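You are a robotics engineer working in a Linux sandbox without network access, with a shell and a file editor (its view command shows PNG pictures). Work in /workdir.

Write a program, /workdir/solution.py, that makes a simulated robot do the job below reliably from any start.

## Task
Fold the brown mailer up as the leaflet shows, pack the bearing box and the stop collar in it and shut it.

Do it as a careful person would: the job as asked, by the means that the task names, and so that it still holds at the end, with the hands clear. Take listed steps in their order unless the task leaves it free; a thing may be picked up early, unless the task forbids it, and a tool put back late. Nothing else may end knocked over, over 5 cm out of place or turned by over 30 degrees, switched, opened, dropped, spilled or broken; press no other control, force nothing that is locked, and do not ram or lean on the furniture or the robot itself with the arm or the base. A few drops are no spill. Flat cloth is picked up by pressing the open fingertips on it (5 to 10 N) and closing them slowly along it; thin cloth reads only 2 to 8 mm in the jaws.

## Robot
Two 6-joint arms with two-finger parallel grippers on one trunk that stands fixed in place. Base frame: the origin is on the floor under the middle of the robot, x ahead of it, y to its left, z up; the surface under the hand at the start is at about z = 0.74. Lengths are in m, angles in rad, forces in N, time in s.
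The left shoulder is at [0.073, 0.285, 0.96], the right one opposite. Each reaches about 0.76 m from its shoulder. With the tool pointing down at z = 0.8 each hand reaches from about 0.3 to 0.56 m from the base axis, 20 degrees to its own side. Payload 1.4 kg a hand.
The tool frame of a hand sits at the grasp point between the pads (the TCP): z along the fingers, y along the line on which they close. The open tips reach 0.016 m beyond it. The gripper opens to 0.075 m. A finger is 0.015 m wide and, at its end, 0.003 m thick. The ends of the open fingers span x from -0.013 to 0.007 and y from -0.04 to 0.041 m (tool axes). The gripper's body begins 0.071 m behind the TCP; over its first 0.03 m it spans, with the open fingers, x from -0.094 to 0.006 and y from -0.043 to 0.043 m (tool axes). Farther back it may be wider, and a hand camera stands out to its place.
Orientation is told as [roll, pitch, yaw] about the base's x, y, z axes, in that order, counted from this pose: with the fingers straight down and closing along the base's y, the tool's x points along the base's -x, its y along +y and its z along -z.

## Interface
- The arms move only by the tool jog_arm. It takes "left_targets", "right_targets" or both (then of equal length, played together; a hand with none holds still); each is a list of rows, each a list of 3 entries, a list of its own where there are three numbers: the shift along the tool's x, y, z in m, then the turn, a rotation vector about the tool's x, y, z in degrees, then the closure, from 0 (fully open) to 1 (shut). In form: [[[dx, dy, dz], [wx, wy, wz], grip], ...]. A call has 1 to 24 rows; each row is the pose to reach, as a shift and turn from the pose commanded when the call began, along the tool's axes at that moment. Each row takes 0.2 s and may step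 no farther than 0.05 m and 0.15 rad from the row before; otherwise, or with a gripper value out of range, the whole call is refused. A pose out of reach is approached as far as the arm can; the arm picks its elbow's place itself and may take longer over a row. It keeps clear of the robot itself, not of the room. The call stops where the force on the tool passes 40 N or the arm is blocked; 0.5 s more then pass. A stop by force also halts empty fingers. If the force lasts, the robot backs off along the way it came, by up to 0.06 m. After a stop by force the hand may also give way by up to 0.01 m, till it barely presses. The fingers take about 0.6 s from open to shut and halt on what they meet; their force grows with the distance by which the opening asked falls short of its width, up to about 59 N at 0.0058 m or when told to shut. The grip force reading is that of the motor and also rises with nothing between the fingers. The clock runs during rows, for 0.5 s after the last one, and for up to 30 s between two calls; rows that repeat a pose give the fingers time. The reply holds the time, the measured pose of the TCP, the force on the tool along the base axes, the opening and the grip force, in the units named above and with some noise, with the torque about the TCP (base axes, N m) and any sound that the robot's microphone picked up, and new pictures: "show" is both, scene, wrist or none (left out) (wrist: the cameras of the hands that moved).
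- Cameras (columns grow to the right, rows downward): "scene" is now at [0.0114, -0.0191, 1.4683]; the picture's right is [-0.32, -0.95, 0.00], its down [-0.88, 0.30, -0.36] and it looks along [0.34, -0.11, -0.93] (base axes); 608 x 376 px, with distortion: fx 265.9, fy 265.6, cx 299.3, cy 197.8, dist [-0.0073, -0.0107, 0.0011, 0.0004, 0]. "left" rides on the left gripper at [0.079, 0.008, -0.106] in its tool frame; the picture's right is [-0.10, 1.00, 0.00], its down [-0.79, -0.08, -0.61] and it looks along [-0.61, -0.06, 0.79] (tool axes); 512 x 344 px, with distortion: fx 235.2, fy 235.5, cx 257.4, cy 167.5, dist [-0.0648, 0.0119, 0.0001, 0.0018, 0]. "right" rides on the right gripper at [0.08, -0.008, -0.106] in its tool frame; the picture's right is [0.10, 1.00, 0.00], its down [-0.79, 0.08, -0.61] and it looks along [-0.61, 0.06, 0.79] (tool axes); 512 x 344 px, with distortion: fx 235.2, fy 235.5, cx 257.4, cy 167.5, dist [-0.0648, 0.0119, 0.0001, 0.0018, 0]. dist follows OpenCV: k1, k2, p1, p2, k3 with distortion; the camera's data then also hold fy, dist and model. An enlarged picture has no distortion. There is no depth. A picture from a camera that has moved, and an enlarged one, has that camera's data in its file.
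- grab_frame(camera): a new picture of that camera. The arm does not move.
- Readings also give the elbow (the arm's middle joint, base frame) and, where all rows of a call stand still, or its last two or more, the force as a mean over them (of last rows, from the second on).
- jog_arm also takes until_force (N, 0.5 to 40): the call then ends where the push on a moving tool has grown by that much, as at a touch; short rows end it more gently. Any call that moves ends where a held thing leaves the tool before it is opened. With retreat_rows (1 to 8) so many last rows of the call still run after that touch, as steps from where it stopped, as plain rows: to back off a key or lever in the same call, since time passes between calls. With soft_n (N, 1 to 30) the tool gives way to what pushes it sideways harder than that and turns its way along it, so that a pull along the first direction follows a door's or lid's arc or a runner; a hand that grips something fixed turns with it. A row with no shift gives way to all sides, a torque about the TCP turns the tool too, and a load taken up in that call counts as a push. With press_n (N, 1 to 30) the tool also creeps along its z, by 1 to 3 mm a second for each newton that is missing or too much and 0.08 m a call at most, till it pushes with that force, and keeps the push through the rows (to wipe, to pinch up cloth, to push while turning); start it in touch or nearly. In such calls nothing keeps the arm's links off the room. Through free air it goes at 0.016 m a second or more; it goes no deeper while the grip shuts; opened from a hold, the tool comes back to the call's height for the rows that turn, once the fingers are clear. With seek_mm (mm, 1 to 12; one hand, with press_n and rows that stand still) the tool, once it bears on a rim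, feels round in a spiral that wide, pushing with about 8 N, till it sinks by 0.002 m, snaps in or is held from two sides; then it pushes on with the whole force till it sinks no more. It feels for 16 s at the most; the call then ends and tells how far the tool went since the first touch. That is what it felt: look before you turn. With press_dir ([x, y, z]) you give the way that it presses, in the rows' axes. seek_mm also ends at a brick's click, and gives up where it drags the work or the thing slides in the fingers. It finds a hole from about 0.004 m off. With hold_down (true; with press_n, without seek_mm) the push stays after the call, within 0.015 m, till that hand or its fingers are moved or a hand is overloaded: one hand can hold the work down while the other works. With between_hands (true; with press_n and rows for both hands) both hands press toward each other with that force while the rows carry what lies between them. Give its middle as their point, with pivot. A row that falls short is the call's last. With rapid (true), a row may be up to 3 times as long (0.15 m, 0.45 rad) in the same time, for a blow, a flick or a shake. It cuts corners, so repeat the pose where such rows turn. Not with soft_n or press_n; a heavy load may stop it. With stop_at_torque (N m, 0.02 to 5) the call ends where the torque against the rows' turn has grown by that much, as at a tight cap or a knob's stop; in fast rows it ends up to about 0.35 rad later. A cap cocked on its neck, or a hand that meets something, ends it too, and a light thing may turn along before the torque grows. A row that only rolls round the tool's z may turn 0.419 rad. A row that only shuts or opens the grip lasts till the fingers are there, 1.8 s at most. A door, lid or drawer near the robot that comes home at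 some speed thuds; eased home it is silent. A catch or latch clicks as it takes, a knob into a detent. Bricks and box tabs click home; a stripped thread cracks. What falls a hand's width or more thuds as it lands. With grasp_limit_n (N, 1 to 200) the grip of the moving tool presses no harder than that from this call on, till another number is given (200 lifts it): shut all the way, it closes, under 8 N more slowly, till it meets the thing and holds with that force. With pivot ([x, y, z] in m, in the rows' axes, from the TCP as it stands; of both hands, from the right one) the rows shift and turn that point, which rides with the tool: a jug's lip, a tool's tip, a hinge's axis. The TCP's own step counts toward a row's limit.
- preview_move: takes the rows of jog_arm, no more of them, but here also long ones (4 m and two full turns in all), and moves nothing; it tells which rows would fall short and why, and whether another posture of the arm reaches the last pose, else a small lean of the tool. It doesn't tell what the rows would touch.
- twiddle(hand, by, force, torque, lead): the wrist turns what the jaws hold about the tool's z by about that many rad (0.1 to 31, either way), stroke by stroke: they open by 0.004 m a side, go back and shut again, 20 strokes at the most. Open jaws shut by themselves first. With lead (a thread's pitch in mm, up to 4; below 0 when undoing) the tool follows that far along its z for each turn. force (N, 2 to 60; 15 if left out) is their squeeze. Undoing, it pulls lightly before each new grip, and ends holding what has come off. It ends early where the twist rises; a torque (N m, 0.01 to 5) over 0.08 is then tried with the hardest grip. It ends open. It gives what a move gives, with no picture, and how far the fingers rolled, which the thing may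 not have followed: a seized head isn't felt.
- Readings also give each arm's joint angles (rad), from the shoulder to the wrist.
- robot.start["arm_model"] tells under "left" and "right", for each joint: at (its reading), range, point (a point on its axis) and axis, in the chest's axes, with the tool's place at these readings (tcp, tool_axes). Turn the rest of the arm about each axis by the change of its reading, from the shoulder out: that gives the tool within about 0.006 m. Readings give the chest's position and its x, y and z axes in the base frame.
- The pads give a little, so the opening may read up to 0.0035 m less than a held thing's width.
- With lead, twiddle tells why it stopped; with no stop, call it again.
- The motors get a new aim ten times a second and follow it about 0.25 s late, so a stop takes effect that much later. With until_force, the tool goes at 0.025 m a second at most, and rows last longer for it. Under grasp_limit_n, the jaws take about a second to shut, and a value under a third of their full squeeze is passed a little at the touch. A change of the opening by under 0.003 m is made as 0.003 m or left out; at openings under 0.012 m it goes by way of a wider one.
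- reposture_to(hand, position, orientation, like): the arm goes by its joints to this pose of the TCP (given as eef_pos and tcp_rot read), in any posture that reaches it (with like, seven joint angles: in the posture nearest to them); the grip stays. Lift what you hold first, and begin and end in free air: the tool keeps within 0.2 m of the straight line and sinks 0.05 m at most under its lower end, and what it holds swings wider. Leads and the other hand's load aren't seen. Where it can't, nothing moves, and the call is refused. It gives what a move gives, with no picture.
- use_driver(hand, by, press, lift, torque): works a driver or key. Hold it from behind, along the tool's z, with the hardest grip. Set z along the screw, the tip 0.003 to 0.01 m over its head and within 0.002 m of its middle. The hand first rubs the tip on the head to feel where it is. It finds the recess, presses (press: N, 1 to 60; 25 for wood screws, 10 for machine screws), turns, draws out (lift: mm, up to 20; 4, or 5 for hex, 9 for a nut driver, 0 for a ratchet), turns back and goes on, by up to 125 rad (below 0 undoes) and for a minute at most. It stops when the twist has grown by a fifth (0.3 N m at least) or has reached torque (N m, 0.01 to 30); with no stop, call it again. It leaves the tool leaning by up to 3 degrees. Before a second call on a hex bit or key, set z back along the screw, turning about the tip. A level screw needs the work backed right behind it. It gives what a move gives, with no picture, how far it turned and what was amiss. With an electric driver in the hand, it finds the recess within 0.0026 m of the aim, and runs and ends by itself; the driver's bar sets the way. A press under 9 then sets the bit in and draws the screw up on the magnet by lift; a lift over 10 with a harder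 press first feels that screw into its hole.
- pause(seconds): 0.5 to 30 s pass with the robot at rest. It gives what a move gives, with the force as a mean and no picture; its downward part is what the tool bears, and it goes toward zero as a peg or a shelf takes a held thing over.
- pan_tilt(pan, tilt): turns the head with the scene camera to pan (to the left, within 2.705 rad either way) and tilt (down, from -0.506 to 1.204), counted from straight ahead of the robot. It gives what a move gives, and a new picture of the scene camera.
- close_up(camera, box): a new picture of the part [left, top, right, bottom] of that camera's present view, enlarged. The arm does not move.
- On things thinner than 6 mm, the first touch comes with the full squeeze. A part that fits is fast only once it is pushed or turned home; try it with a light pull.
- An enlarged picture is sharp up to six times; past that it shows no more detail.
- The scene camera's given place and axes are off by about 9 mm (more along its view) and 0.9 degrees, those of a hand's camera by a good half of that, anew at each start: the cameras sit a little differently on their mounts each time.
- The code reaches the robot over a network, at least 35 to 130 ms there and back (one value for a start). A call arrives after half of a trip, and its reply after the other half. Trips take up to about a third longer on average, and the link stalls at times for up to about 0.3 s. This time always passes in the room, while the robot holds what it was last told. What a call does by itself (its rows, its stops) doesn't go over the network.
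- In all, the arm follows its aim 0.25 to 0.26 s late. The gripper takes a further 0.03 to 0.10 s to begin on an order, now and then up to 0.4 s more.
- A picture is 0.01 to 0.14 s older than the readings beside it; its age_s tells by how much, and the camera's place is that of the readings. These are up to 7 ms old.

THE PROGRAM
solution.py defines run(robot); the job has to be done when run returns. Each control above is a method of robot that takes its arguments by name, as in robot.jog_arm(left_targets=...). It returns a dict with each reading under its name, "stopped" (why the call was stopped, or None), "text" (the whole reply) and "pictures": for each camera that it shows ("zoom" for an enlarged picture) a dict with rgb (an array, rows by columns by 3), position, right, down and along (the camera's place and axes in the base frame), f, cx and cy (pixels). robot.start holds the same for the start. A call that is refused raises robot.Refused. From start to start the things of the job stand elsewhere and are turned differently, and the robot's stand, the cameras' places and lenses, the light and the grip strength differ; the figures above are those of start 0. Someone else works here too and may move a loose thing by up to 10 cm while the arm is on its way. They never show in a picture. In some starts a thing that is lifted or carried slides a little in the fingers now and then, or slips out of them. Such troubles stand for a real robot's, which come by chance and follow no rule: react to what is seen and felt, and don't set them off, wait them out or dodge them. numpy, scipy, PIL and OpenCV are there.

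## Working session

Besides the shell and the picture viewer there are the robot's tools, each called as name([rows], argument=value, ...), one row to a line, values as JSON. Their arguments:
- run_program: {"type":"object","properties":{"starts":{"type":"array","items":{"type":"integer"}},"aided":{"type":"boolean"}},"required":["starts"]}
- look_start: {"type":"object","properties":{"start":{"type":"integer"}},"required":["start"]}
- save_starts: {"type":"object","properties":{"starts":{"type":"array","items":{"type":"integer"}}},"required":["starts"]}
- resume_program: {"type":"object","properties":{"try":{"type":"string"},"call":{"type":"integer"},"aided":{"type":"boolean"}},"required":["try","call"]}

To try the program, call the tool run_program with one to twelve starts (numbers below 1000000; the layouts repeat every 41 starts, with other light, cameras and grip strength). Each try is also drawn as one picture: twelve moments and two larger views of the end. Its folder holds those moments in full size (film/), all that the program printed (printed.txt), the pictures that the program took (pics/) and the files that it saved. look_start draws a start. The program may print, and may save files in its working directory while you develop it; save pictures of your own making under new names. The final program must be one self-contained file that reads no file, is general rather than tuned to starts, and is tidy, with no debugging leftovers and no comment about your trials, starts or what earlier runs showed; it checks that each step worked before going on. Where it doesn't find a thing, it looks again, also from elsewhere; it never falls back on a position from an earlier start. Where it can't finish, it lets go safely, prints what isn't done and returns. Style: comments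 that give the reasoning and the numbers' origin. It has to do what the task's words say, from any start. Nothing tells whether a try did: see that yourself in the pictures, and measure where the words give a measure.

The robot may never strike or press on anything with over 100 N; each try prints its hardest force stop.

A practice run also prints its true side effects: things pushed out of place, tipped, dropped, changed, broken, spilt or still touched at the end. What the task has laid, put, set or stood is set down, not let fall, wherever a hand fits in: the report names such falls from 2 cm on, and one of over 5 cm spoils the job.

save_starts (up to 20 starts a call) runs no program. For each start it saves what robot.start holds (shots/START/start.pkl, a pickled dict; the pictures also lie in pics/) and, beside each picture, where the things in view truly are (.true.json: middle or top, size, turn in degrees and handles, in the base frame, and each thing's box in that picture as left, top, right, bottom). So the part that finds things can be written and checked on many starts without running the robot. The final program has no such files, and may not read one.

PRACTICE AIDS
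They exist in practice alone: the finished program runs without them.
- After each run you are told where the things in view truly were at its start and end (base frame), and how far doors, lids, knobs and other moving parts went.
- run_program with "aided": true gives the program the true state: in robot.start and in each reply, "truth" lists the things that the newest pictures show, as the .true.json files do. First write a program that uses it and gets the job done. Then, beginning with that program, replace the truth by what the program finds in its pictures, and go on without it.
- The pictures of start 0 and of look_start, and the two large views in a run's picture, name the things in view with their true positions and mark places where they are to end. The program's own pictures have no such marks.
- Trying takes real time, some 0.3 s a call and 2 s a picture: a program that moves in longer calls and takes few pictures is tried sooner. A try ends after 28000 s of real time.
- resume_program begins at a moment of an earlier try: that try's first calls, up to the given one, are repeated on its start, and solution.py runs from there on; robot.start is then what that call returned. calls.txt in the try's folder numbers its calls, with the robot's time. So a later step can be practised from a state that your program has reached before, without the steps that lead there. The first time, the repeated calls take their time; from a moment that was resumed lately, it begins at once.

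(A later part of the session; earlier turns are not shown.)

```bash
cd /workdir; sed -n '/def raise_side/,/def stand_walls/p' src/h_fold.py; ./lg 094_start27 'push|low l|shut 30|NOT DONE|MISSED|CAP' 60 | cut -c1-150; ./lg 094_start26 'push |low |shut 30' 20 | cut -c1-150
```

```text
    def raise_side(self, hand):
        """Peels a side flap's end up, which leaves it 9 mm off the bench, slides under it and stands the flap up."""
        rig, other = self.rig, OTHER[hand]
        self.peel(hand, (226, -28), 0, 32, 24, 68)
        outside = self.astride(hand, (238, -8, 1), 52, 8, 0)
        rig.go({hand: outside.raised(60)})
        self.hold(other, (35, 6), (26, -6, 88), 0, 22, height=100)
        rig.go({hand: [outside.raised(15), outside]}, step=20)
        rig.go({hand: self.astride(hand, (211, -8, 0), 52, 8, 0)}, step=9)
        self.st('under', hand)
        self.bend(hand, self.raising(hand), 0, 95, 1.2, 5)

    def roll_side(self, hand, start):
        """Rolls the inner wall down into the tray, and ends with the jaws low across the double wall."""
        self.rig.clicks = 0
        self.bend(hand, self.rolling(hand), start, 128, 1.5, 9)
        self.rig.go({hand: [self.astride(hand, (66, -18, 30), 5, 24, 31, (1.5, 0, -2)),
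                            self.astride(hand, (68, -16, 9), 0, 22, 30, (1.5, 0, -2))]}, step=8, settle=1)
        self.st('low', hand)

    def seat(self, hand):
        """Pinches the double wall to its 10 mm and brings the inner wall's tabs into their slots.

        The tabs then still bear on the slots' edge by a few tenths of a mm. They slip in as the
        lightly shut jaws are pushed down the wall, which shows as the hand sinking."""
        rig = self.rig

        def across(z, width=14):
            return self.way(hand, (90, -16, z), attitude_of(turn(0, 22) @ attitude(0, 0, 0)), width)
        rig.gripping.add(hand)
        for squeeze in (30, 45):
            rig.go({hand: across(10, 11)}, step=6, settle=5, grasp_limit_n=squeeze)
            self.st(f'shut {squeeze}', hand)
            if rig.width(hand) < 11.5:
                break
        rig.gripping.discard(hand)
        rig.go({hand: across(10)}, settle=3)
        rig.go({hand: across(26)}, settle=1, step=10)
        rig.gripping.add(hand)
        rig.go({hand: across(26)}, settle=5, grasp_limit_n=6)
        press, top = unit(0.6 * rig.way[hand].pose[:3, 2] - UP), rig.point(hand)[2]
        for force in (12, 19, 26, 33):
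            rig.go({hand: rig.here(hand, force * press, 0)}, step=6, settle=2)
            self.st(f'push {force} clicks {rig.clicks}', hand)
            if rig.point(hand)[2] < top - 8:
                break
        here = rig.here(hand)
        rig.go({hand: here}, step=6)
        rig.gripping.discard(hand)
        rig.go({hand: here.but(width=30)}, settle=2, grasp_limit_n=200)
        self.let_go(hand, (0, -30, 90))

    def press_home(self, hand):
        """Presses on top of a side wall until its two tabs click. For a second try the wall is seated anew."""
        rig = self.rig
        if self.angles[f'{hand} outer'] < 75:
            self.side_wall(hand)
        elif self.tries:
            way = self.astride(hand, (72, -16, 10), 0, 22, 32)
            rig.go({hand: way.but(way.point - 85 * way.pose[:3, 2])})
            rig.go({hand: way}, step=15, settle=1)
            self.seat(hand)
        self.touch(hand, self.way(hand, (89, -10, 67), (0, -8, 90)), 35)
        for force in (25, 34):
            rig.go({hand: rig.here(hand, -force * UP)}, step=8, settle=2)
            self.st(f'top clicks {rig.clicks}', hand)
            if rig.clicks >= 2:
                break
        self.let_go(hand)

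    def ear_in(self, hand, wall):
        """Folds one ear in, with the other hand pressing on the far side flap."""
        self.hold(OTHER[hand], (176, -10), (36, 0, 90), 72, 31, height=60)
        self.ear(hand, wall)
        self.let_go(OTHER[hand], (50, 0, 80))

    def side_wall(self, hand):
        """Raises one side wall and rolls it over the ears; one that has sprung open is taken as it stands."""
        sprung = self.angles.get(f'{hand} outer', 0) > 30
        if sprung:
            if self.angles.get(f'{OTHER[hand]} outer', 0) < 30:
                self.stand_walls(OTHER[hand])
            self.catch_side(hand)
        else:
            self.raise_side(hand)
        self.roll_side(hand, 85 if sprung else 25)
        self.seat(hand)
        self.let_go(OTHER[hand], (20, -10, 100))
        self.angles.update({f'{hand} {name}': 90 for name in ('outer', 'top', 'inner', 'back ear', 'front ear')}, back=89, front=89)
NOT DONE ('side_wall', 'left') {'left outer': 52, 'lid': -21} | LBE=87 LFE=86 LIW=68 LOW=52 LWT=41 RBE=86 RFE=80 RLW=16 M[480, -36, 741] -89.0
Traceback (most recent call last):
 File "/workdir/src/l_run.py", line 176, in run
 foreman.work()
 ~~~~~~~~~~~~^^
 File "/workdir/src/l_run.py", line 168, in work
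 self.fold(self.scripts)
 ~~~~~~~~~^^^^^^^^^^^^^^
 File "/workdir/src/l_run.py", line 127, in fold
 raise Failed(f'the step {name} did not succeed')
a_geom.Failed: the step side_wall did not succeed

365 684s push 33 clicks 0 r [94.9 -17.8 16.4] e[2 -3 -5] F[-0.7 -2.4 28.8] w8.7 | BW=89 FW=88 LBE=90 LFE=90 RBE=90 RFE=90 RIW=105 RWT=75 M[466, -43, 7
locate None ('right outer', 'lid') [467.4 -44.9 -91.4 90.4 -24.5] moved [1 -1.7 0.1] 193 0.89 iou 0.902 | LBE=90 LFE=90 RBE=90 RFE=90 RIW=103 RLW=18 R
DONE ('side_wall', 'right') {'right outer': 90, 'lid': -25} | LBE=90 LFE=90 RBE=90 RFE=90 RIW=103 RLW=18 RWT=76 M[466, -43, 741] -91.0
room ('press_home', 'right') 93
SAVED 371 before press_home 697s
 > 373 heard: click, click
374 706s top clicks 2 r [87.4 -6.5 66.1] e[-1 2 -2] F[0.2 1 23.2] w0.0 | BW=89 FW=89 LFE=90 lid=-26 RBE=90 RFE=90 RLW=18 M[466, -43, 741] -91.0
locate None ('right outer',) [467.3 -45 -91.3 90.4] moved [-0.1 -0.1 0.1] 195 0.9 iou 0.902 | LBE=90 LFE=90 RBE=90 RFE=90 RLW=18 M[466, -43, 741] -91.
DONE ('press_home', 'right') {'right outer': 90} | LBE=90 LFE=90 RBE=90 RFE=90 RLW=18 M[466, -43, 741] -91.0
make room -22 [390 0 -90] 23
380 720s front wall r [29.7 -55.7 43.4] e[-0 1 1] F[-0.1 0.3 0.3] w2.8 | BW=89 FW=89 LBE=90 LFE=90 RBE=90 RFE=90 M[469, -44, 744] -91.0 tilt 3
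381 723s dragged r [28.4 -53.3 43.8] e[-2 3 2] F[0.1 1 1.9] w2.8 | BW=89 FW=89 LBE=90 LFE=90 RBE=90 RFE=90 M[394, 1, 744] -90.0 tilt 3
locate None () [394.6 -0.4 -90] moved [4.6 -0.4 0] 199 0.93 iou 0.954 | LBE=90 LFE=90 RBE=90 RFE=90 RLW=18 M[392, 1, 741] -90.0
room ('packing',) 59
SAVED 385 before pack 729s
room ('packing',) 59
grasp bearing box left [462.5 370.45 66.54] -23.46478857846364 20 [0.46, 0.376, 0.749]
 item bearing box [464.8 376.6 66.5] miss 0.5 36
388 733s down l [-378.6 74.6 9.8] e[-3 1 4] F[-0.3 0.3 0.7] w75.0 | LBE=90 LFE=90 RBE=90 RFE=90 RLW=18 M[392, 1, 741] -90.0
389 736s grip l [-378.3 74.5 7.5] e[-3 1 1] F[0 0.3 0.1] w53.5 | LBE=90 LFE=90 RBE=90 RFE=90 RLW=18 M[392, 1, 741] -90.0
```

View /workdir/runs/094_start27/film.png

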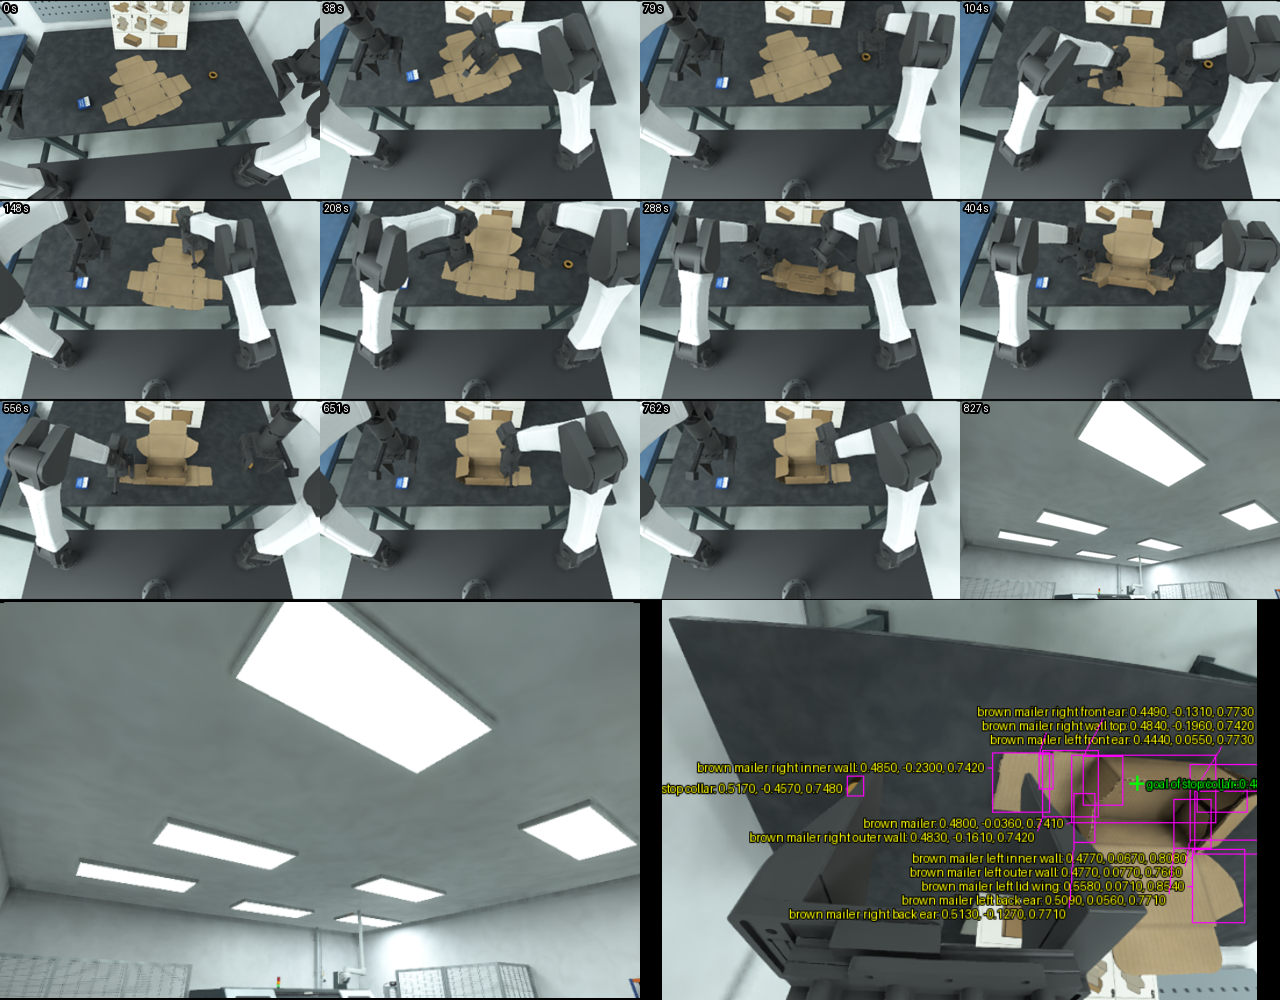

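```bash
cd /workdir; grep -E ' push [0-9]+ clicks| low [lr] | shut [0-9]+ |MISSED|heard' runs/094_start27/log.txt | cut -c1-125; for s in 20 21 22 23 24 25 26; do echo "-- $s"; grep -E ' push [0-9]+ clicks| shut [0-9]+ ' runs/094_start$s/log.txt | sed -E 's/\|.*LIW=([0-9]+).*LWT=([0-9]+).*/LIW=\1 LWT=\2/; s/\|.*//' | cut -c9-100; done
```

```text
328 603s low l [-74.  -19.3   6. ] e[-6. -3. -3.] F[-0.2 -2.2  2.2] w31.4 | BW=91 FW=90 LBE=90 LFE=89 LIW=90 LOW=89 LWT=75 li
329 605s shut 30 l [-94.  -19.6   5.3] e[-4. -4. -5.] F[-0.9 -0.8 -0.5] w8.6 | BW=91 FW=90 LBE=90 LFE=90 LIW=111 LOW=90 LWT=6
333 613s push 12 clicks 0 l [-93.4 -16.9  18.3] e[-1.  1. -1.] F[-0.8 -1.2 11.1] w8.6 | BW=91 FW=90 LBE=90 LFE=90 LIW=111 LOW
334 615s push 19 clicks 0 l [-92.2 -15.9  18.6] e[1. 1. 0.] F[ 0.4 -1.6 17.8] w8.6 | BW=91 FW=90 LBE=90 LFE=90 LIW=111 LOW=90
335 617s push 26 clicks 0 l [-91.6 -15.8  18.5] e[ 1.  0. -0.] F[ 0.5 -2.5 24.4] w8.6 | BW=91 FW=90 LBE=90 LFE=90 LIW=111 LOW
336 618s push 33 clicks 0 l [-93.8 -18.2  13. ] e[-2. -2. -5.] F[ 0.5 -3.  28.4] w8.6 | BW=91 FW=90 LBE=90 LFE=90 LIW=110 LOW
365 676s low l [-79.4 -21.7   5.3] e[-11.  -6.  -4.] F[-0.3 -0.6  0.8] w30.7 | BW=91 FW=91 LBE=90 LFE=90 LIW=104 LOW=89 LWT=6
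366 678s shut 30 l [-94.8 -20.2   7.1] e[-5. -4. -3.] F[-1.1 -1.4  1.4] w8.6 | BW=91 FW=91 LBE=90 LFE=90 LIW=113 LOW=90 LWT=6
370 686s push 12 clicks 0 l [-92.9 -17.7   7.2] e[  1.   2. -10.] F[1. 1. 7.] w9.6 | BW=91 FW=91 LBE=90 LFE=90 LIW=113 LOW=90
MISSED side_wall stopped in row 3 (left hand): the held thing left the tool; the commanded pose is now the measured one
428 794s low l [-77.3 -20.8   6.1] e[-9. -5. -3.] F[-0.5  0.   1.8] w29.0 | BW=91 FW=87 LBE=90 LFE=90 LIW=105 LOW=89 LWT=65 l
429 796s shut 30 l [-93.4 -19.6   6.4] e[-3. -4. -4.] F[0.  0.8 0.4] w8.9 | BW=91 FW=87 LBE=90 LFE=90 LIW=113 LOW=90 LWT=67 l
433 804s push 12 clicks 0 l [-92.5 -17.3  18.8] e[1. 3. 1.] F[ 0.3 -0.4 12.2] w8.6 | BW=91 FW=87 LBE=90 LFE=90 LIW=110 LOW=90
434 806s push 19 clicks 0 l [-91.8 -17.2  18.6] e[ 1.  0. -0.] F[ 0.3 -1.5 18.8] w8.6 | BW=91 FW=87 LBE=90 LFE=90 LIW=110 LOW
435 808s push 26 clicks 0 l [-92.5 -19.   17.4] e[-1. -2. -1.] F[ 0.1 -3.4 25.6] w8.6 | BW=91 FW=87 LBE=90 LFE=90 LIW=110 LOW
436 810s push 33 clicks 0 l [-93.9 -18.7  13.3] e[-1.  0. -4.] F[ 0.4 -2.4 28.6] w8.6 | BW=91 FW=87 LBE=90 LFE=90 LIW=110 LOW
-- 20
 shut 30 l [-93.7 -16.9  12.3] e[-4. -1.  2.] F[-0.6 -0.4  1.8] w8.4 LIW=111 LWT=69
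 push 12 clicks 0 l [-94.7 -14.3  22.4] e[0. 3. 1.] F[-0.3 -1.5 12. ] w8.8 LIW=109 LWT=71
 push 19 clicks 0 l [-93.4 -13.2  23.1] e[1. 1. 1.] F[ 0.2 -2.  18.5] w8.8 LIW=109 LWT=71
 push 26 clicks 0 l [-93.6 -13.8  22.8] e[-0. -1. -0.] F[ 0.3 -3.3 25.7] w8.8 LIW=108 LWT=72
 push 33 clicks 0 l [-95.  -16.4  17.2] e[-1. -3. -6.] F[ 0.8 -3.7 27.7] w8.8 LIW=108 LWT=72
 shut 30 r [ 93.5 -18.2  11. ] e[ 4. -2.  1.] F[0.8 0.  1.2] w8.4 LIW=92 LWT=88
 push 12 clicks 0 r [ 94.  -15.   23.2] e[0. 4. 2.] F[ 0.  -1.1 13.2] w8.8 LIW=92 LWT=88
 push 19 clicks 0 r [ 93.9 -13.9  23.5] e[-0.  1.  0.] F[-0.3 -1.7 18. ] w8.8 LIW=92 LWT=88
 push 26 clicks 0 r [ 94.1 -14.6  23.1] e[ 0. -1. -0.] F[-0.1 -3.3 24.5] w8.8 LIW=92 LWT=88
 push 33 clicks 0 r [ 95.9 -18.6  17.5] e[ 2. -4. -6.] F[-0.  -4.3 29.7] w8.8 LIW=92 LWT=88
-- 21
 shut 30 l [-92.2 -15.4  12.7] e[-2.  1.  3.] F[-0.9  0.   2.8] w8.5 LIW=110 LWT=70
 push 12 clicks 0 l [-93.2 -13.7  21.7] e[-2.  2. -0.] F[ 0.1 -0.9 12.1] w8.7 LIW=108 LWT=72
 push 19 clicks 0 l [-91.7 -11.6  22.5] e[2. 2. 1.] F[ 0.7 -1.  18.5] w8.7 LIW=108 LWT=72
 push 26 clicks 0 l [-92.3 -13.3  20.8] e[-1. -2. -2.] F[ 0.6 -3.1 24.2] w9.0 LIW=106 LWT=74
 push 33 clicks 2 l [-93.  -15.3  15.6] e[-1. -2. -5.] F[ 1.7 -2.9 28.1] w9.0 LIW=100 LWT=80
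 shut 30 r [ 93.6 -16.9  12.1] e[ 4. -1.  2.] F[ 1.1 -0.9  1.8] w8.5 LIW=92 LWT=87
 push 12 clicks 0 r [ 91.9 -13.1  23.1] e[-1.  2. -0.] F[-0.2 -0.1 12.4] w9.0 LIW=92 LWT=87
 push 19 clicks 0 r [ 92.9 -12.5  23.1] e[ 1.  1. -0.] F[ 0.4 -1.7 18.6] w9.0 LIW=92 LWT=87
 push 26 clicks 2 r [ 92.5 -12.8  22.5] e[-0. -0. -1.] F[-0.3 -3.1 24.5] w9.0 LIW=92 LWT=87
 push 33 clicks 2 r [ 93.6 -17.4  16.6] e[ 1. -5. -6.] F[-0.8 -3.5 29.2] w9.0 LIW=92 LWT=87
-- 22
 shut 30 l [-93.  -17.9  10.7] e[-3. -2.  1.] F[-0.7 -0.1  1.3] w8.6 LIW=109 LWT=71
 push 12 clicks 0 l [-92.7 -14.7  23.3] e[-1.  2.  1.] F[ 0.3 -0.3 11.9] w8.7 LIW=103 LWT=78
 push 19 clicks 0 l [-93.6 -14.5  23.8] e[-1.  0.  0.] F[ 0.  -2.6 19.2] w8.7 LIW=103 LWT=78
 push 26 clicks 0 l [-93.8 -15.1  23.1] e[-0. -1. -1.] F[ 0.2 -3.8 24.4] w8.7 LIW=102 LWT=78
 push 33 clicks 0 l [-95.9 -18.8  17.4] e[-2. -4. -6.] F[ 0.1 -4.  27.8] w8.7 LIW=101 LWT=80
 shut 30 r [ 91.6 -18.   11.1] e[ 2. -2.  1.] F[ 0.4 -0.1  1.6] w8.6 LIW=91 LWT=88
 push 12 clicks 0 r [ 91.  -16.1  19.4] e[-1.  3. -2.] F[-0.8  0.7  7.7] w10.1 LIW=91 LWT=88
 push 19 clicks 0 r [ 91.8 -18.9   5.4] e[  1.  -3. -14.] F[-1.   1.6 11.8] w8.7 LIW=91 LWT=
-- 23
 shut 30 l [-94.  -16.1   9.5] e[-4. -0. -1.] F[-1.3 -0.2  1.2] w8.9 LIW=110 LWT=70
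 push 12 clicks 0 l [-93.4 -15.4  22.1] e[ 0.  2. -1.] F[-0.5 -0.7 11.8] w8.9 LIW=107 LWT=73
 push 19 clicks 0 l [-92.3 -14.5  23. ] e[1. 1. 1.] F[-0.9 -2.4 18.9] w8.9 LIW=107 LWT=73
 push 26 clicks 0 l [-91.6 -14.   22.5] e[ 1.  1. -1.] F[-0.7 -2.8 24.2] w8.9 LIW=106 LWT=74
 push 33 clicks 0 l [-93.2 -17.2  16.1] e[-2. -3. -6.] F[ 0.  -2.8 27.4] w8.9 LIW=101 LWT=79
 shut 30 r [ 94.8 -16.5   9.9] e[ 5. -1. -0.] F[1. 0. 1.] w8.6 LIW=92 LWT=88
 push 12 clicks 0 r [ 94.6 -15.2  21.5] e[ 1.  1. -0.] F[ 0.6 -1.2 10.9] w8.9 LIW=92 LWT=88
 push 19 clicks 0 r [ 93.9 -13.8  22.1] e[-1.  1.  1.] F[ 0.  -2.1 18.3] w8.9 LIW=92 LWT=88
 push 26 clicks 0 r [ 93.4 -14.3  22. ] e[-0. -1. -0.] F[ 0.2 -4.6 25.2] w8.9 LIW=92 LWT=88
 push 33 clicks 0 r [ 94.8 -18.3  16.2] e[ 1. -4. -6.] F[ 0.2 -4.4 29.2] w8.9 LIW=92 LWT=88
-- 24
 shut 30 r [ 92.6 -16.6  13.6] e[ 3. -1.  4.] F[ 0.3 -0.3  1.1] w8.7 
 push 12 clicks 0 r [ 90.8 -15.7  22.2] e[-2.  2.  1.] F[-0.7 -1.  11.9] w9.0 
 push 19 clicks 0 r [ 89.5 -15.4  21.5] e[-1.  0. -1.] F[-1.1 -1.7 16.9] w9.0 
 push 26 clicks 2 r [ 90.6 -15.7  18.6] e[ 1. -0. -3.] F[-0.8 -2.6 23.4] w9.0 
 push 33 clicks 2 r [ 91.2 -16.6   8.3] e[  1.  -1. -10.] F[-1.5 -1.8 24.5] w9.3 
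 shut 30 l [-93.  -16.3  10.9] e[-3. -0.  1.] F[-0.2  0.8  1.3] w8.7 LIW=110 LWT=70
 push 12 clicks 0 l [-93.8 -16.4  17.2] e[-0.  2. -6.] F[ 0.1 -0.3  6.7] w10.1 LIW=110 LWT=6
 push 19 clicks 0 l [-93.4 -17.    5.3] e[  0.  -1. -12.] F[ 1.7  0.5 11.4] w8.7 LIW=105 LWT
-- 25
 shut 30 l [-93.2 -17.7  11.3] e[-3. -2.  1.] F[-1.2 -0.8  2. ] w8.7 LIW=111 LWT=69
 push 12 clicks 0 l [-93.6 -15.2  21.6] e[0. 3. 1.] F[-0.4 -1.6 12.3] w8.7 LIW=108 LWT=72
 push 19 clicks 0 l [-93.5 -15.9  20.5] e[ 0. -1. -1.] F[-0.2 -3.2 17.7] w8.7 LIW=108 LWT=72
 push 26 clicks 0 l [-92.5 -14.5  20.7] e[1. 1. 0.] F[ 0.3 -3.  24.1] w8.7 LIW=107 LWT=74
 push 33 clicks 0 l [-94.2 -16.8  15.1] e[-2. -2. -6.] F[ 0.1 -2.5 27.7] w8.8 LIW=103 LWT=77
 shut 30 r [ 92.6 -16.9  10.8] e[ 3. -1.  1.] F[0.4 0.1 1.4] w8.7 LIW=92 LWT=87
 push 12 clicks 0 r [ 93.6 -15.8  18.9] e[ 1.  3. -4.] F[0.1 0.2 7. ] w10.0 LIW=92 LWT=87
 push 19 clicks 0 r [ 93.3 -18.    7. ] e[ -0.  -2. -12.] F[-1.2  0.4 13.5] w8.7 LIW=92 LWT=
-- 26
 shut 30 l [-92.2 -17.4  12.1] e[-2. -1.  2.] F[-0.9 -1.   1.6] w8.7 LIW=110 LWT=70
 push 12 clicks 0 l [-92.4 -14.5  21.9] e[0. 2. 1.] F[-0.3  0.3 12.2] w8.7 LIW=110 LWT=70
 push 19 clicks 0 l [-90.9 -13.3  22.8] e[2. 1. 1.] F[ 0.5 -1.  19.2] w8.7 LIW=110 LWT=70
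 push 26 clicks 0 l [-91.4 -14.1  22.6] e[-1. -1. -0.] F[ 0.5 -3.1 25.4] w8.7 LIW=109 LWT=71
 push 33 clicks 0 l [-93.3 -17.9  16.3] e[-2. -4. -6.] F[ 0.7 -3.5 28.2] w8.7 LIW=109 LWT=71
 shut 30 r [ 94.5 -17.   11.2] e[ 5. -1.  1.] F[ 1.  -0.1  2.5] w8.7 LIW=92 LWT=88
 push 12 clicks 0 r [ 94.4 -16.2  21.8] e[ 1.  1. -1.] F[-0.  -1.2 10.8] w8.7 LIW=92 LWT=88
 push 19 clicks 0 r [ 92.6 -13.2  22.8] e[-2.  3.  1.] F[-0.3 -0.9 19. ] w8.7 LIW=92 LWT=88
 push 26 clicks 0 r [ 93.  -14.6  21.7] e[ 0. -1. -1.] F[-0.3 -2.4 24.6] w8.7 LIW=92 LWT=88
 push 33 clicks 0 r [ 94.9 -17.8  16.4] e[ 2. -3. -5.] F[-0.7 -2.4 28.8] w8.7 LIW=92 LWT=88
```

```bash
cd /workdir; cat > /tmp/seat.py <<'E'
import re,sys,glob
for f in sorted(sum((glob.glob(f'runs/{r}*/log.txt') for r in sys.argv[1:]),[])):
    row=None
    for l in open(f):
        m=re.search(r's (low|shut \d+|push \d+ clicks \d) ([lr]) \[\s*\S+\s+\S+\s+(\S+?)\s*\].* w([\d.]+)',l)
        if m:
            h=m[2].upper(); t=re.search(h+r'WT=(\d+)',l); i=re.search(h+r'IW=(\d+)',l)
            if m[1]=='low': row=[f[5:-8].replace('start',''),h]
            if row is not None: row.append(f"{m[1][0]}{float(m[3]):.0f}:{t[1] if t else '?'}"+('' if m[1]=='low' else f"/{m[4]}")+('*' if m[1].endswith('2') and 'clicks' in m[1] else ''))
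        elif row and (l.startswith('DONE') or l.startswith('NOT DONE')):
            t=re.search(h+r'WT=(\d+)',l); print(*row,'=>',t[1] if t else '?','' if l[0]=='D' else 'FAIL'); row=None
E
python /tmp/seat.py 094 087 085 | cut -c1-120
```

```text
085_0 L l10:98 s11:70/8.7 p22:69/8.7 p22:72/9.0 p20:80/9.0* p10:81/9.3* => 80 
085_0 R l10:98 s12:70/8.7 p13:78/8.7 => 78 
085_10 L l10:98 s11:70/8.6 p22:70/8.8 p21:70/8.8 p19:74/8.8 p14:80/9.0* => 80 
085_10 R l10:98 s12:70/8.6 p20:72/8.7 p20:72/8.7 p19:72/8.7 p15:73/8.7 => 74 
085_11 L l9:98 s12:70/8.7 p21:75/8.8 p22:75/8.8 p22:76/8.8 p15:80/8.8* => 80 
085_11 R l12:98 s11:73/8.7 p24:77/8.7 p25:77/8.7 p25:78/8.7 p20:79/8.8 => 80 
085_12 L l9:98 s10:70/8.6 p23:80/9.4* p11:80/9.4* => 80 
085_13 L l9:98 s11:75/8.6 p23:79/8.6 p22:79/8.6 p21:80/8.6 p16:80/8.6* => 80 
085_13 R l9:98 s10:70/8.6 p22:72/9.0 p22:74/9.0 p19:80/9.0* p4:81/9.0* => 80 
085_2 R l11:98 s12:69/8.6 p22:76/9.0 p22:76/9.0 p23:78/9.0 p17:80/9.0* => 80 
085_2 L l10:98 s10:70/8.6 p16:69/10.2 p6:76/9.0 => 76 
085_3 L l8:98 s9:70/8.5 p22:77/8.8 p23:77/8.8 p24:77/8.8 p18:78/8.8 => 78 
085_3 R l10:98 s11:71/8.5 p20:72/8.5 p21:72/8.5 p19:72/8.5 p15:72/8.8 => 74 
085_7 L l10:98 s11:70/8.5 p23:70/8.8 p24:71/8.8 p22:80/8.8* p11:80/9.2* => 80 
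085_7 R l10:98 s11:72/8.5 p23:77/8.8 p22:77/8.8 p22:78/8.8 p17:79/8.8 => 80 
085_9 L l9:98 s11:70/8.6 p17:69/10.1 p6:74/8.7 => 75 
085_9 R l10:98 s11:70/8.6 p15:69/10.3 p5:74/8.7 => 75 
087_12 L l8:98 s9:70/8.6 p24:72/8.6 p24:72/8.6 p25:72/8.6 p20:75/8.6 => 76 
087_12 R l12:94 s12:69/8.6 p23:70/8.6 p22:70/8.6 p21:71/8.6 p16:73/8.6 => 74 
087_15 L l10:98 s11:70/8.5 p15:69/10.0 p6:75/8.8 => 75 
087_15 R l9:98 s10:70/8.5 p16:69/10.3 p8:73/8.8 => 75 
087_16 L l10:98 s10:70/8.7 p12:69/10.0 p7:76/8.7 => 77 
087_16 R l8:98 s10:70/8.7 p12:69/10.0 => 75 
087_17 L l11:98 s11:72/8.6 p21:78/8.8 p22:78/8.8 p21:78/8.8 p15:79/8.8 => 79 
087_17 R l11:98 s12:70/8.6 p19:69/10.0 p7:77/8.7 => 77 
087_18 L l10:98 s11:72/8.5 p22:78/8.7 p22:78/8.7 p20:79/8.7 p15:80/8.7* => 80 
087_18 R l10:98 s11:71/8.5 p22:79/8.7 p22:79/8.7 p22:80/8.7* p16:80/8.7* => 80 
087_19 L l12:98 s11:70/8.8 p23:70/8.8 p24:71/8.8 p22:80/8.8 p17:80/8.8* => 80 
087_19 R l10:98 s10:71/8.5 p19:69/9.9 p8:78/8.8 => 78 
087_44 L l10:98 s10:69/8.6 p12:76/8.6 => 76 
087_44 R l12:98 s12:70/8.6 p22:74/9.1 p7:81/9.4* => 81 
087_46 L l8:94 s9:70/8.5 p23:72/8.9 p23:73/8.9 p23:73/8.9 p17:76/8.9 => 77 
087_46 R l11:98 s12:70/8.5 p20:75/8.9 p18:75/8.9 p17:76/8.9 p12:78/8.9 => 78 
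087_55 L l9:98 s10:74/8.8 p24:78/8.8 p24:78/8.8 p25:79/8.8 p20:80/8.8* => 80 
087_55 R l9:98 s10:69/8.8 p21:76/9.1 p4:80/9.5* => 80 
094_20 L l11:98 s12:69/8.4 p22:71/8.8 p23:71/8.8 p23:72/8.8 p17:72/8.8 => 74 
094_20 R l10:98 s11:70/8.4 p23:73/8.8 p24:73/8.8 p23:74/8.8 p18:75/8.8 => 76 
094_21 L l12:98 s13:70/8.5 p22:72/8.7 p22:72/8.7 p21:74/9.0 p16:80/9.0* => 80 
094_21 R l11:98 s12:72/8.5 p23:78/9.0 p23:78/9.0 p22:80/9.0* p17:80/9.0* => 80 
094_22 L l10:98 s11:71/8.6 p23:78/8.7 p24:78/8.7 p23:78/8.7 p17:80/8.7 => 80 
094_22 R l10:98 s11:70/8.6 p19:69/10.1 p5:77/8.7 => 76 
094_23 L l9:98 s10:70/8.9 p22:73/8.9 p23:73/8.9 p22:74/8.9 p16:79/8.9 => 80 
094_23 R l9:98 s10:71/8.6 p22:78/8.9 p22:78/8.9 p22:78/8.9 p16:79/8.9 => 80 
094_24 R l13:97 s14:70/8.7 p22:70/9.0 p22:73/9.0 p19:80/9.0* p8:80/9.3* => 80 
094_24 L l9:98 s11:70/8.7 p17:69/10.1 p5:75/8.7 => 75 
094_25 L l11:98 s11:69/8.7 p22:72/8.7 p20:72/8.7 p21:74/8.7 p15:77/8.8 => 79 
094_25 R l10:98 s11:70/8.7 p19:69/10.0 p7:77/8.7 => 77 
094_26 L l11:96 s12:70/8.7 p22:70/8.7 p23:70/8.7 p23:71/8.7 p16:71/8.7 => 72 
094_26 R l9:98 s11:71/8.7 p22:74/8.7 p23:74/8.7 p22:75/8.7 p16:75/8.7 => 76 
094_27 L l6:75 s5:69/8.6 p18:69/8.6 p19:69/8.6 p18:69/8.6 p13:70/8.6 => 41 FAIL
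094_27 L l5:66 s7:67/8.6 p7:67/9.6 => 41 FAIL
094_27 L l6:65 s6:67/8.9 p19:70/8.6 p19:70/8.6 p17:70/8.6 p13:70/8.6 => 41 FAIL
```

```bash
cd /workdir; sed -n '/def astride/,/def raise_side/p' src/h_fold.py; sed -n '/def bend(/,/def ease/p' src/h_fold.py; grep calibrated runs/094_start27/log.txt | cut -c1-200
```

```text
    def astride_front(self, hand, x):
        """Path of the jaws across the front wall. The outer finger pushes, 11 mm below the wall's edge."""
        def path(fold):
            lean = np.interp(fold, (20, 60, 110, 160), (28, 32, 25, 15))
            edge, push = self.on('front', x, -119, -CARD / 2, front=fold)
            along = vec(0, sin(lean), -cos(lean)) if fold < 90 - lean else vec(0, cos(fold), -sin(fold))
            width = np.interp(fold, (90, 120), (50, 30))
            return self.way(hand, edge + 11 * along, (np.interp(fold, (10, 50), (5, 18)), -lean, 90), width, 1, push)
        return path

    def lift_front(self, hand):
        """Peels the front wall up, gets a finger under it and bends it to where it stays at about 35 degrees."""
        rig, other, path = self.rig, OTHER[hand], self.astride_front(hand, 55)
        if self.angles.get('front', 0) < 9:
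            self.peel(hand, (55, -122), -90, 33, -18)
        rig.go({hand: self.way(hand, (55, -135, 70), (5, -28, 90), 50, 1)})
        self.hold(other, (55, -2), (28, 0, 90), 55, 28)
        rig.go({hand: [self.way(hand, p, (5, -28, 90), 50, 1) for p in ((55, -130, 3), (55, -116, 3))]}, step=25)
        self.st('under', hand)
        reached = self.bend(hand, path, 8, 76, 3, 9)
        self.ease(hand, path, reached, 20)
        self.let_go(other, (110, 0, 90))
        self.let_go(hand, (0, -20, 70))
        self.angles['front'] = 35

    def fold_back(self, hand):
        """Overbends the back wall and, while it is pinned down, bends the lid's crease backward.

        The lid then leans out by 25 degrees, and leaves the tray open to the hands and the camera."""
        rig, other, path = self.rig, OTHER[hand], self.behind_lid(hand)
        self.hold(other, (168, 0), (40, 0, 90), OPENING, 30)
        rig.go({hand: [self.way(hand, (180, 40, 110), (40, -10, 40)), self.way(hand, (160, 165, 70), (66, -25, 0)),
                       path(36).but(force=0)]})
        self.bend(hand, path, 44, 134, 0.5, 6, 12)
        self.crease(hand, 1)
        rig.go({hand: rig.here(hand, -20 * UP)}, step=12, settle=1)
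        self.st('pinned', hand)

        def under_tuck(fold, x=58):
            point, closing = self.on('tuck', x, 258, 16, back=161, lid=-fold)
            return self.way(other, point, between(fold, (15, 58), (70, 64), (-13, -38), (0, -35)), 0, 0, -closing)
        self.let_go(other, (20, 0, 45))
        self.st('let go', hand)
        low = -6 - self.tries       # about midway between the tuck and the front wall's ear below it
        rig.go({other: [under_tuck(low, x).but(force=0) for x in (170, 170, 58)]})
        self.st('under')
        reached = self.bend(other, under_tuck, -3, 60, 1.5, 7)
        self.st('opened')
        self.ease(other, under_tuck, reached, 15)
        self.let_go(other, (110, -10, 10))
        self.hold(other, (168, 0), (40, 0, 90), OPENING, 30, height=90)
        rig.go({hand: rig.here(hand, -4 * UP)}, step=8)
        self.angles['lid'] = -25
        self.ease(hand, self.behind_lid(hand, -26), 152, 82)
        self.let_go(hand, (100, -5, 10))
        self.let_go(other, (30, -10, 60))
        self.angles.update({'back': 92, 'left back ear': -38, 'right back ear': -38})

    def fold_front(self, hand):
        """Overbends the front wall, with the other hand pressing on the far side flap."""
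        rig, other, path = self.rig, OTHER[hand], self.astride_front(hand, -35)
        self.hold(other, (168, 0), (40, 0, 90), OPENING, 30, height=90)
        rig.go({hand: [path(20).but(force=0).raised(70), path(20).but(force=0)]}, step=25)
        self.bend(hand, path, 30, 138, 1, 8)
        push = self.crease(hand, -1)
        rig.go({hand: rig.here(hand, 5 * push)}, step=8)
        self.ease(hand, path, 136, 78)
        self.let_go(hand)
        self.let_go(other)
        self.angles.update({'front': 92, 'left front ear': -38, 'right front ear': -38})

    def ear(self, hand, wall):
        """Comes round behind an ear, which folding its wall has bent outward, and overbends it inward.

        A front ear is also pushed upward, or its lower edge would rub along the side flap."""
        s, knots = (-1 if wall == 'front' else 1), (0, 30, 60, 90, 120, 145, 165)
        leans = (((53, 48, 42, 40, 38, 35, 35), (-22, -26, -24, -12, -3, 4, 6), (-25, -35, -50, -65, -72, -75, -75)) if s < 0 else
                 ((58, 58, 57, 50, 40, 30, 22), (-12, -12, -13, -20, -30, -37, -39), (-12, -10, -15, -30, -45, -58, -68)))

        def path(fold, x=130, z=-4):
            y, lift = between(fold, knots, (70, 72, 80, 86, 80, 74, 70), (0.4, 0.7, 0.5, 0, 0, 0, 0))
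            point, push = self.on(f'right {wall} ear', x, y * s, z, **{f'right_{wall}_ear': fold})
            return self.way(hand, point, between(fold, knots, *leans), 0, 0, unit(push + (s < 0) * lift * UP))
        # The finger's broad back passes 7 mm from the ear's end. The corner is repeated so that it is not cut.
        wide = 112 if s > 0 else -119 - 2 * self.tries
        self.rig.go({hand: [self.way(hand, point, between(0, knots, *leans))
                            for point in ((205, 40 * s, 45), (180, wide, 22), (180, wide, 22), (110, wide, 17))]})
        self.rig.go({hand: [path(-62, 122).but(force=0), path(-15).but(force=path(-15).force)]}, step=15)
        self.st('behind', hand)
        reached = self.bend(hand, path, -15, 155 if s < 0 else 164, 1.5, 4, stride=24)
        left = min(reached - 20, 75)
        self.ease(hand, path, reached, left)
        self.rig.go({hand: [path(left, 135, -16).but(force=0), path(left, 135, -30).but(force=0).raised(70)]}, step=25)
        self.angles[f'{hand} {wall} ear'] = 85 if reached > 145 else 10
        self.st('free', hand)

    def stand_wall(self, hand, wall):
        """Takes a wall by one of its ears and tips it in until the ear stands on the base.

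        Folding the ears leaves the walls leaning out by up to 8 degrees, and a crease's friction
        keeps them so. The ears' top edges are then too high for the side walls to roll over."""
        rig, s = self.rig, (-1 if wall == 'front' else 1)
        start, bent = 80, np.clip(self.angles[f'{hand} {wall} ear'], 70, 95)

        def astride(fold, down=0):
            point, _ = self.on(f'right {wall} ear', 120, 99 * s, **{wall: fold, f'right_{wall}_ear': bent})
            lean = (28 if s > 0 else 6) + s * (fold - 90)
            return self.way(hand, point, attitude_of(turn(0, lean) @ attitude(0, 0, s * (90 - bent))), 34, 0, -down * UP)
        above = astride(start).but(astride(start).point - 55 * astride(start).pose[:3, 2])
        rig.go({hand: above})
        rig.go({hand: astride(start)}, step=15, settle=1)
        rig.gripping.add(hand)
        rig.go({hand: astride(start)}, settle=4, grasp_limit_n=15)
        self.st('ear held', hand)
        rig.go({hand: [astride(88, 2), astride(97, 4)]}, step=5, settle=2)
        self.st('stood', hand)
        rig.gripping.discard(hand)
        rig.go({hand: rig.here(hand)}, settle=3, grasp_limit_n=200)
        rig.go({hand: above}, step=25)
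        self.angles[wall] = 90

    def stand_walls(self, hand):
        """Stands the back and the front wall upright."""
        for wall in ('back', 'front'):
            self.stand_wall(hand, wall)

    def astride(self, hand, point, tilt, lean, width, force=(0, 0, 0)):
        """The jaws across a side wall, tilted outward and leant toward the front; point is the inner tip."""
        return self.way(hand, point, attitude_of(turn(1, tilt) @ turn(0, lean) @ attitude(0, 0, 0)), width, 1, force)

    def raising(self, hand):
        """Path of the inner finger under a side flap's end, while the flap rises and its end curls a little."""
        def path(fold):
            curl, tilt, depth, lean, width = between(fold, (0, 20, 45, 95), (10, 24, 24, 24), (52, 52, 50, 42), (8, 10, 13, 22),
                                                     (8, 12, 18, 20), (0, 0, 0, 56))
            edge, push = self.on('right inner', 223, -8, -CARD / 2 - 2,
                                 right_outer=fold, right_top=curl / 3, right_inner=2 * curl / 3)
            slope = max(fold + curl, 90 - tilt)
            return self.astride(hand, edge - depth * vec(cos(slope), 0, sin(slope)), tilt, lean, width, push)
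        return path

    def rolling(self, hand):
        """Path that rolls the top and the inner wall over, curl degrees in all.

        The inner finger pulls the inner wall down, and the outer one stands behind the outer wall."""
        def path(curl):
            outer, inner, tilt, y, lean, back = between(
                curl, (25, 60, 90, 120, 150, 180), (96, 98, 92, 90, 90, 90), (16, 38, 52, 66, 78, 90), (42, 36, 25, 14, 5, 0),
                (-8, -14, -20, -20, -20, -20), (20, 23, 26, 26, 26, 26), (108, 100, 96, 96, 95.5, 95))
            point, push = self.on('right inner', 201, y, -CARD / 2 - 1,
                                  right_outer=outer, right_top=curl - inner, right_inner=inner)
            return self.astride(hand, point, tilt, lean, min((back - point[0]) / cos(tilt), OPENING), push)
        return path

    def catch_side(self, hand):
        """Takes a side wall that has sprung open again between the jaws and stands it up."""
        rig, start = self.rig, self.angles[f'{hand} outer']

        def path(fold, out=0):
            point, push = self.on('right outer', SIDE_X + 42, -20, -3 - out, right_outer=fold)
            tilt = 112 - fold
            return self.astride(hand, point - 62 * vec(cos(tilt), 0, -sin(tilt)), tilt, 22, 62, push)
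        outside = path(start, 8).but(force=0)
        rig.go({hand: outside.but(outside.point - 70 * outside.pose[:3, 2])})
        self.hold(OTHER[hand], (35, 6), (26, -6, 88), 0, 22, height=100)
        rig.go({hand: outside}, step=20)
        self.bend(hand, path, start, 92, 1, 5)

    def raise_side(self, hand):
    def bend(self, hand, path, start, end, force, most, stride=14):
        """Pushes a flap from start to end degrees, and tells how far it got.

        path(fold) is the fingertip's waypoint at that angle, with a unit force the way that folds.
        The arm gives way by 6 mm to the newton, so the force is found on the way: what the tip lags
        is added, at a little under the arm's 0.17 N/mm. Over most newtons, the flap has jammed."""
        rig, angles = self.rig, np.arange(start - 20, end + 20.0)
        track, reached = np.array([path(a).point for a in angles]), start
        for _ in range(30):
            way = path(min(reached + stride, end + 4))
            rig.go({hand: way.but(force=force * way.force)}, step=14, settle=1)
            tip = rig.point(hand)
            reached = angles[np.linalg.norm(track - tip, axis=1).argmin()]
            self.st(f'bend {reached:.0f} f{force:.1f}', hand)
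            force = max(force + 0.14 * (way.point - tip) @ way.force, 0)
            if reached >= end - 3 or force > most:
                break
        return reached

    def ease(self, hand, path, start, end):
calibrated 27 [468.34   0.14 -69.35] [ 0.   0.4  0.8 -0.4  0.5  0.7] [0.1 0.3 1.1 1.8 2.3 0.8]
```

```bash
cd /workdir; cat > /tmp/roll.py <<'E'
import re,sys
for a in sys.argv[1:]:
    on=False;out=[]
    for l in open(f'runs/{a}/log.txt'):
        if 'before side_wall' in l: on=True; out=[]
        m=re.search(r's (bend \d+|low) (f\S+ )?([lr]) \[',l)
        if on and m:
            h=m[3].upper(); g=lambda k:(re.search(h+k+r'=(-?\d+)',l) or [0,'0'])[1]
            out.append(f"{g('OW')}/{g('WT')}/{g('IW')}")
            if m[1]=='low': print(a[4:].replace('start',''),h,*out[-11:]); on=False
E
python /tmp/roll.py 094_start2{0,1,2,3,4,5,6,7} 087_start12 087_start46
```

```text
20 L 86/7/19 90/14/28 90/22/30 90/29/32 90/34/32 90/40/33 90/49/34 90/60/34 89/71/35 87/88/36 89/98/63
20 R 90/24/30 90/33/31 90/41/31 90/47/31 90/50/32 90/55/32 90/64/32 90/73/32 86/88/34 88/92/37 89/98/63
21 L 90/24/28 90/34/29 90/42/29 90/49/29 90/55/29 90/63/30 86/74/30 83/83/32 84/76/47 87/82/56 89/98/63
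21 R 90/21/29 90/28/30 90/35/31 90/42/31 90/47/32 90/53/32 89/62/32 87/74/32 85/83/37 87/85/50 89/98/63
22 L 82/8/20 90/11/24 90/19/30 90/27/30 90/34/32 90/42/32 90/53/32 89/65/33 85/84/32 85/81/43 89/98/63
22 R 90/14/26 90/23/28 90/32/29 90/40/29 90/48/29 90/52/30 90/61/29 88/73/30 85/86/31 86/83/44 89/98/63
23 L 90/23/27 90/30/28 90/38/28 90/46/29 90/51/29 90/59/29 89/64/29 87/78/29 85/84/34 86/83/40 89/98/63
23 R 90/24/29 90/33/30 90/40/30 90/46/30 90/50/30 90/53/30 90/58/30 90/66/30 89/78/30 87/88/34 89/98/63
24 R 90/14/26 90/22/28 90/30/29 90/37/29 90/45/29 90/57/29 85/80/29 83/81/35 84/73/50 86/73/61 89/97/65
24 L 90/13/26 90/20/30 90/27/32 90/34/32 90/42/33 90/48/34 90/54/34 90/65/35 85/83/34 87/85/45 89/98/63
25 L 85/7/18 90/14/26 90/22/28 90/28/30 90/35/30 90/43/31 90/56/31 90/67/32 87/81/33 86/85/40 89/98/63
25 R 90/14/27 90/24/29 90/32/30 90/40/30 90/48/30 90/56/30 90/66/31 90/77/31 87/90/32 88/98/32 89/98/63
26 L 90/13/26 90/20/30 90/27/32 90/34/33 90/40/33 90/48/34 88/61/35 83/77/35 82/72/50 84/69/60 89/96/66
26 R 90/25/29 90/34/29 90/43/29 90/51/30 90/55/29 90/61/30 90/65/30 87/78/30 85/86/33 88/92/41 89/98/63
27 L 90/14/27 90/24/29 90/34/30 90/41/30 90/49/30 90/56/30 90/65/30 90/72/33 89/74/42 89/74/54 89/75/90
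27 L 64/41/66 78/41/66 89/41/66 79/48/75 85/49/85 89/66/104
27 L 62/41/68 77/41/68 90/41/68 79/46/76 84/43/90 89/65/105
12 L 90/23/31 90/29/33 90/36/34 90/43/34 90/48/34 90/52/35 90/59/35 90/67/35 89/81/36 86/85/42 89/98/63
12 R 90/13/25 90/21/29 90/30/30 90/39/30 90/48/30 90/58/30 86/73/30 84/84/31 85/78/46 86/73/64 89/94/69
46 L 90/18/23 90/28/24 90/37/24 90/45/24 90/51/24 90/57/24 90/64/23 89/75/23 88/90/23 88/92/30 89/94/69
46 R 90/23/30 90/32/30 90/40/30 90/49/31 90/56/31 90/61/31 88/69/31 84/85/32 85/81/42 86/79/52 89/98/63
```

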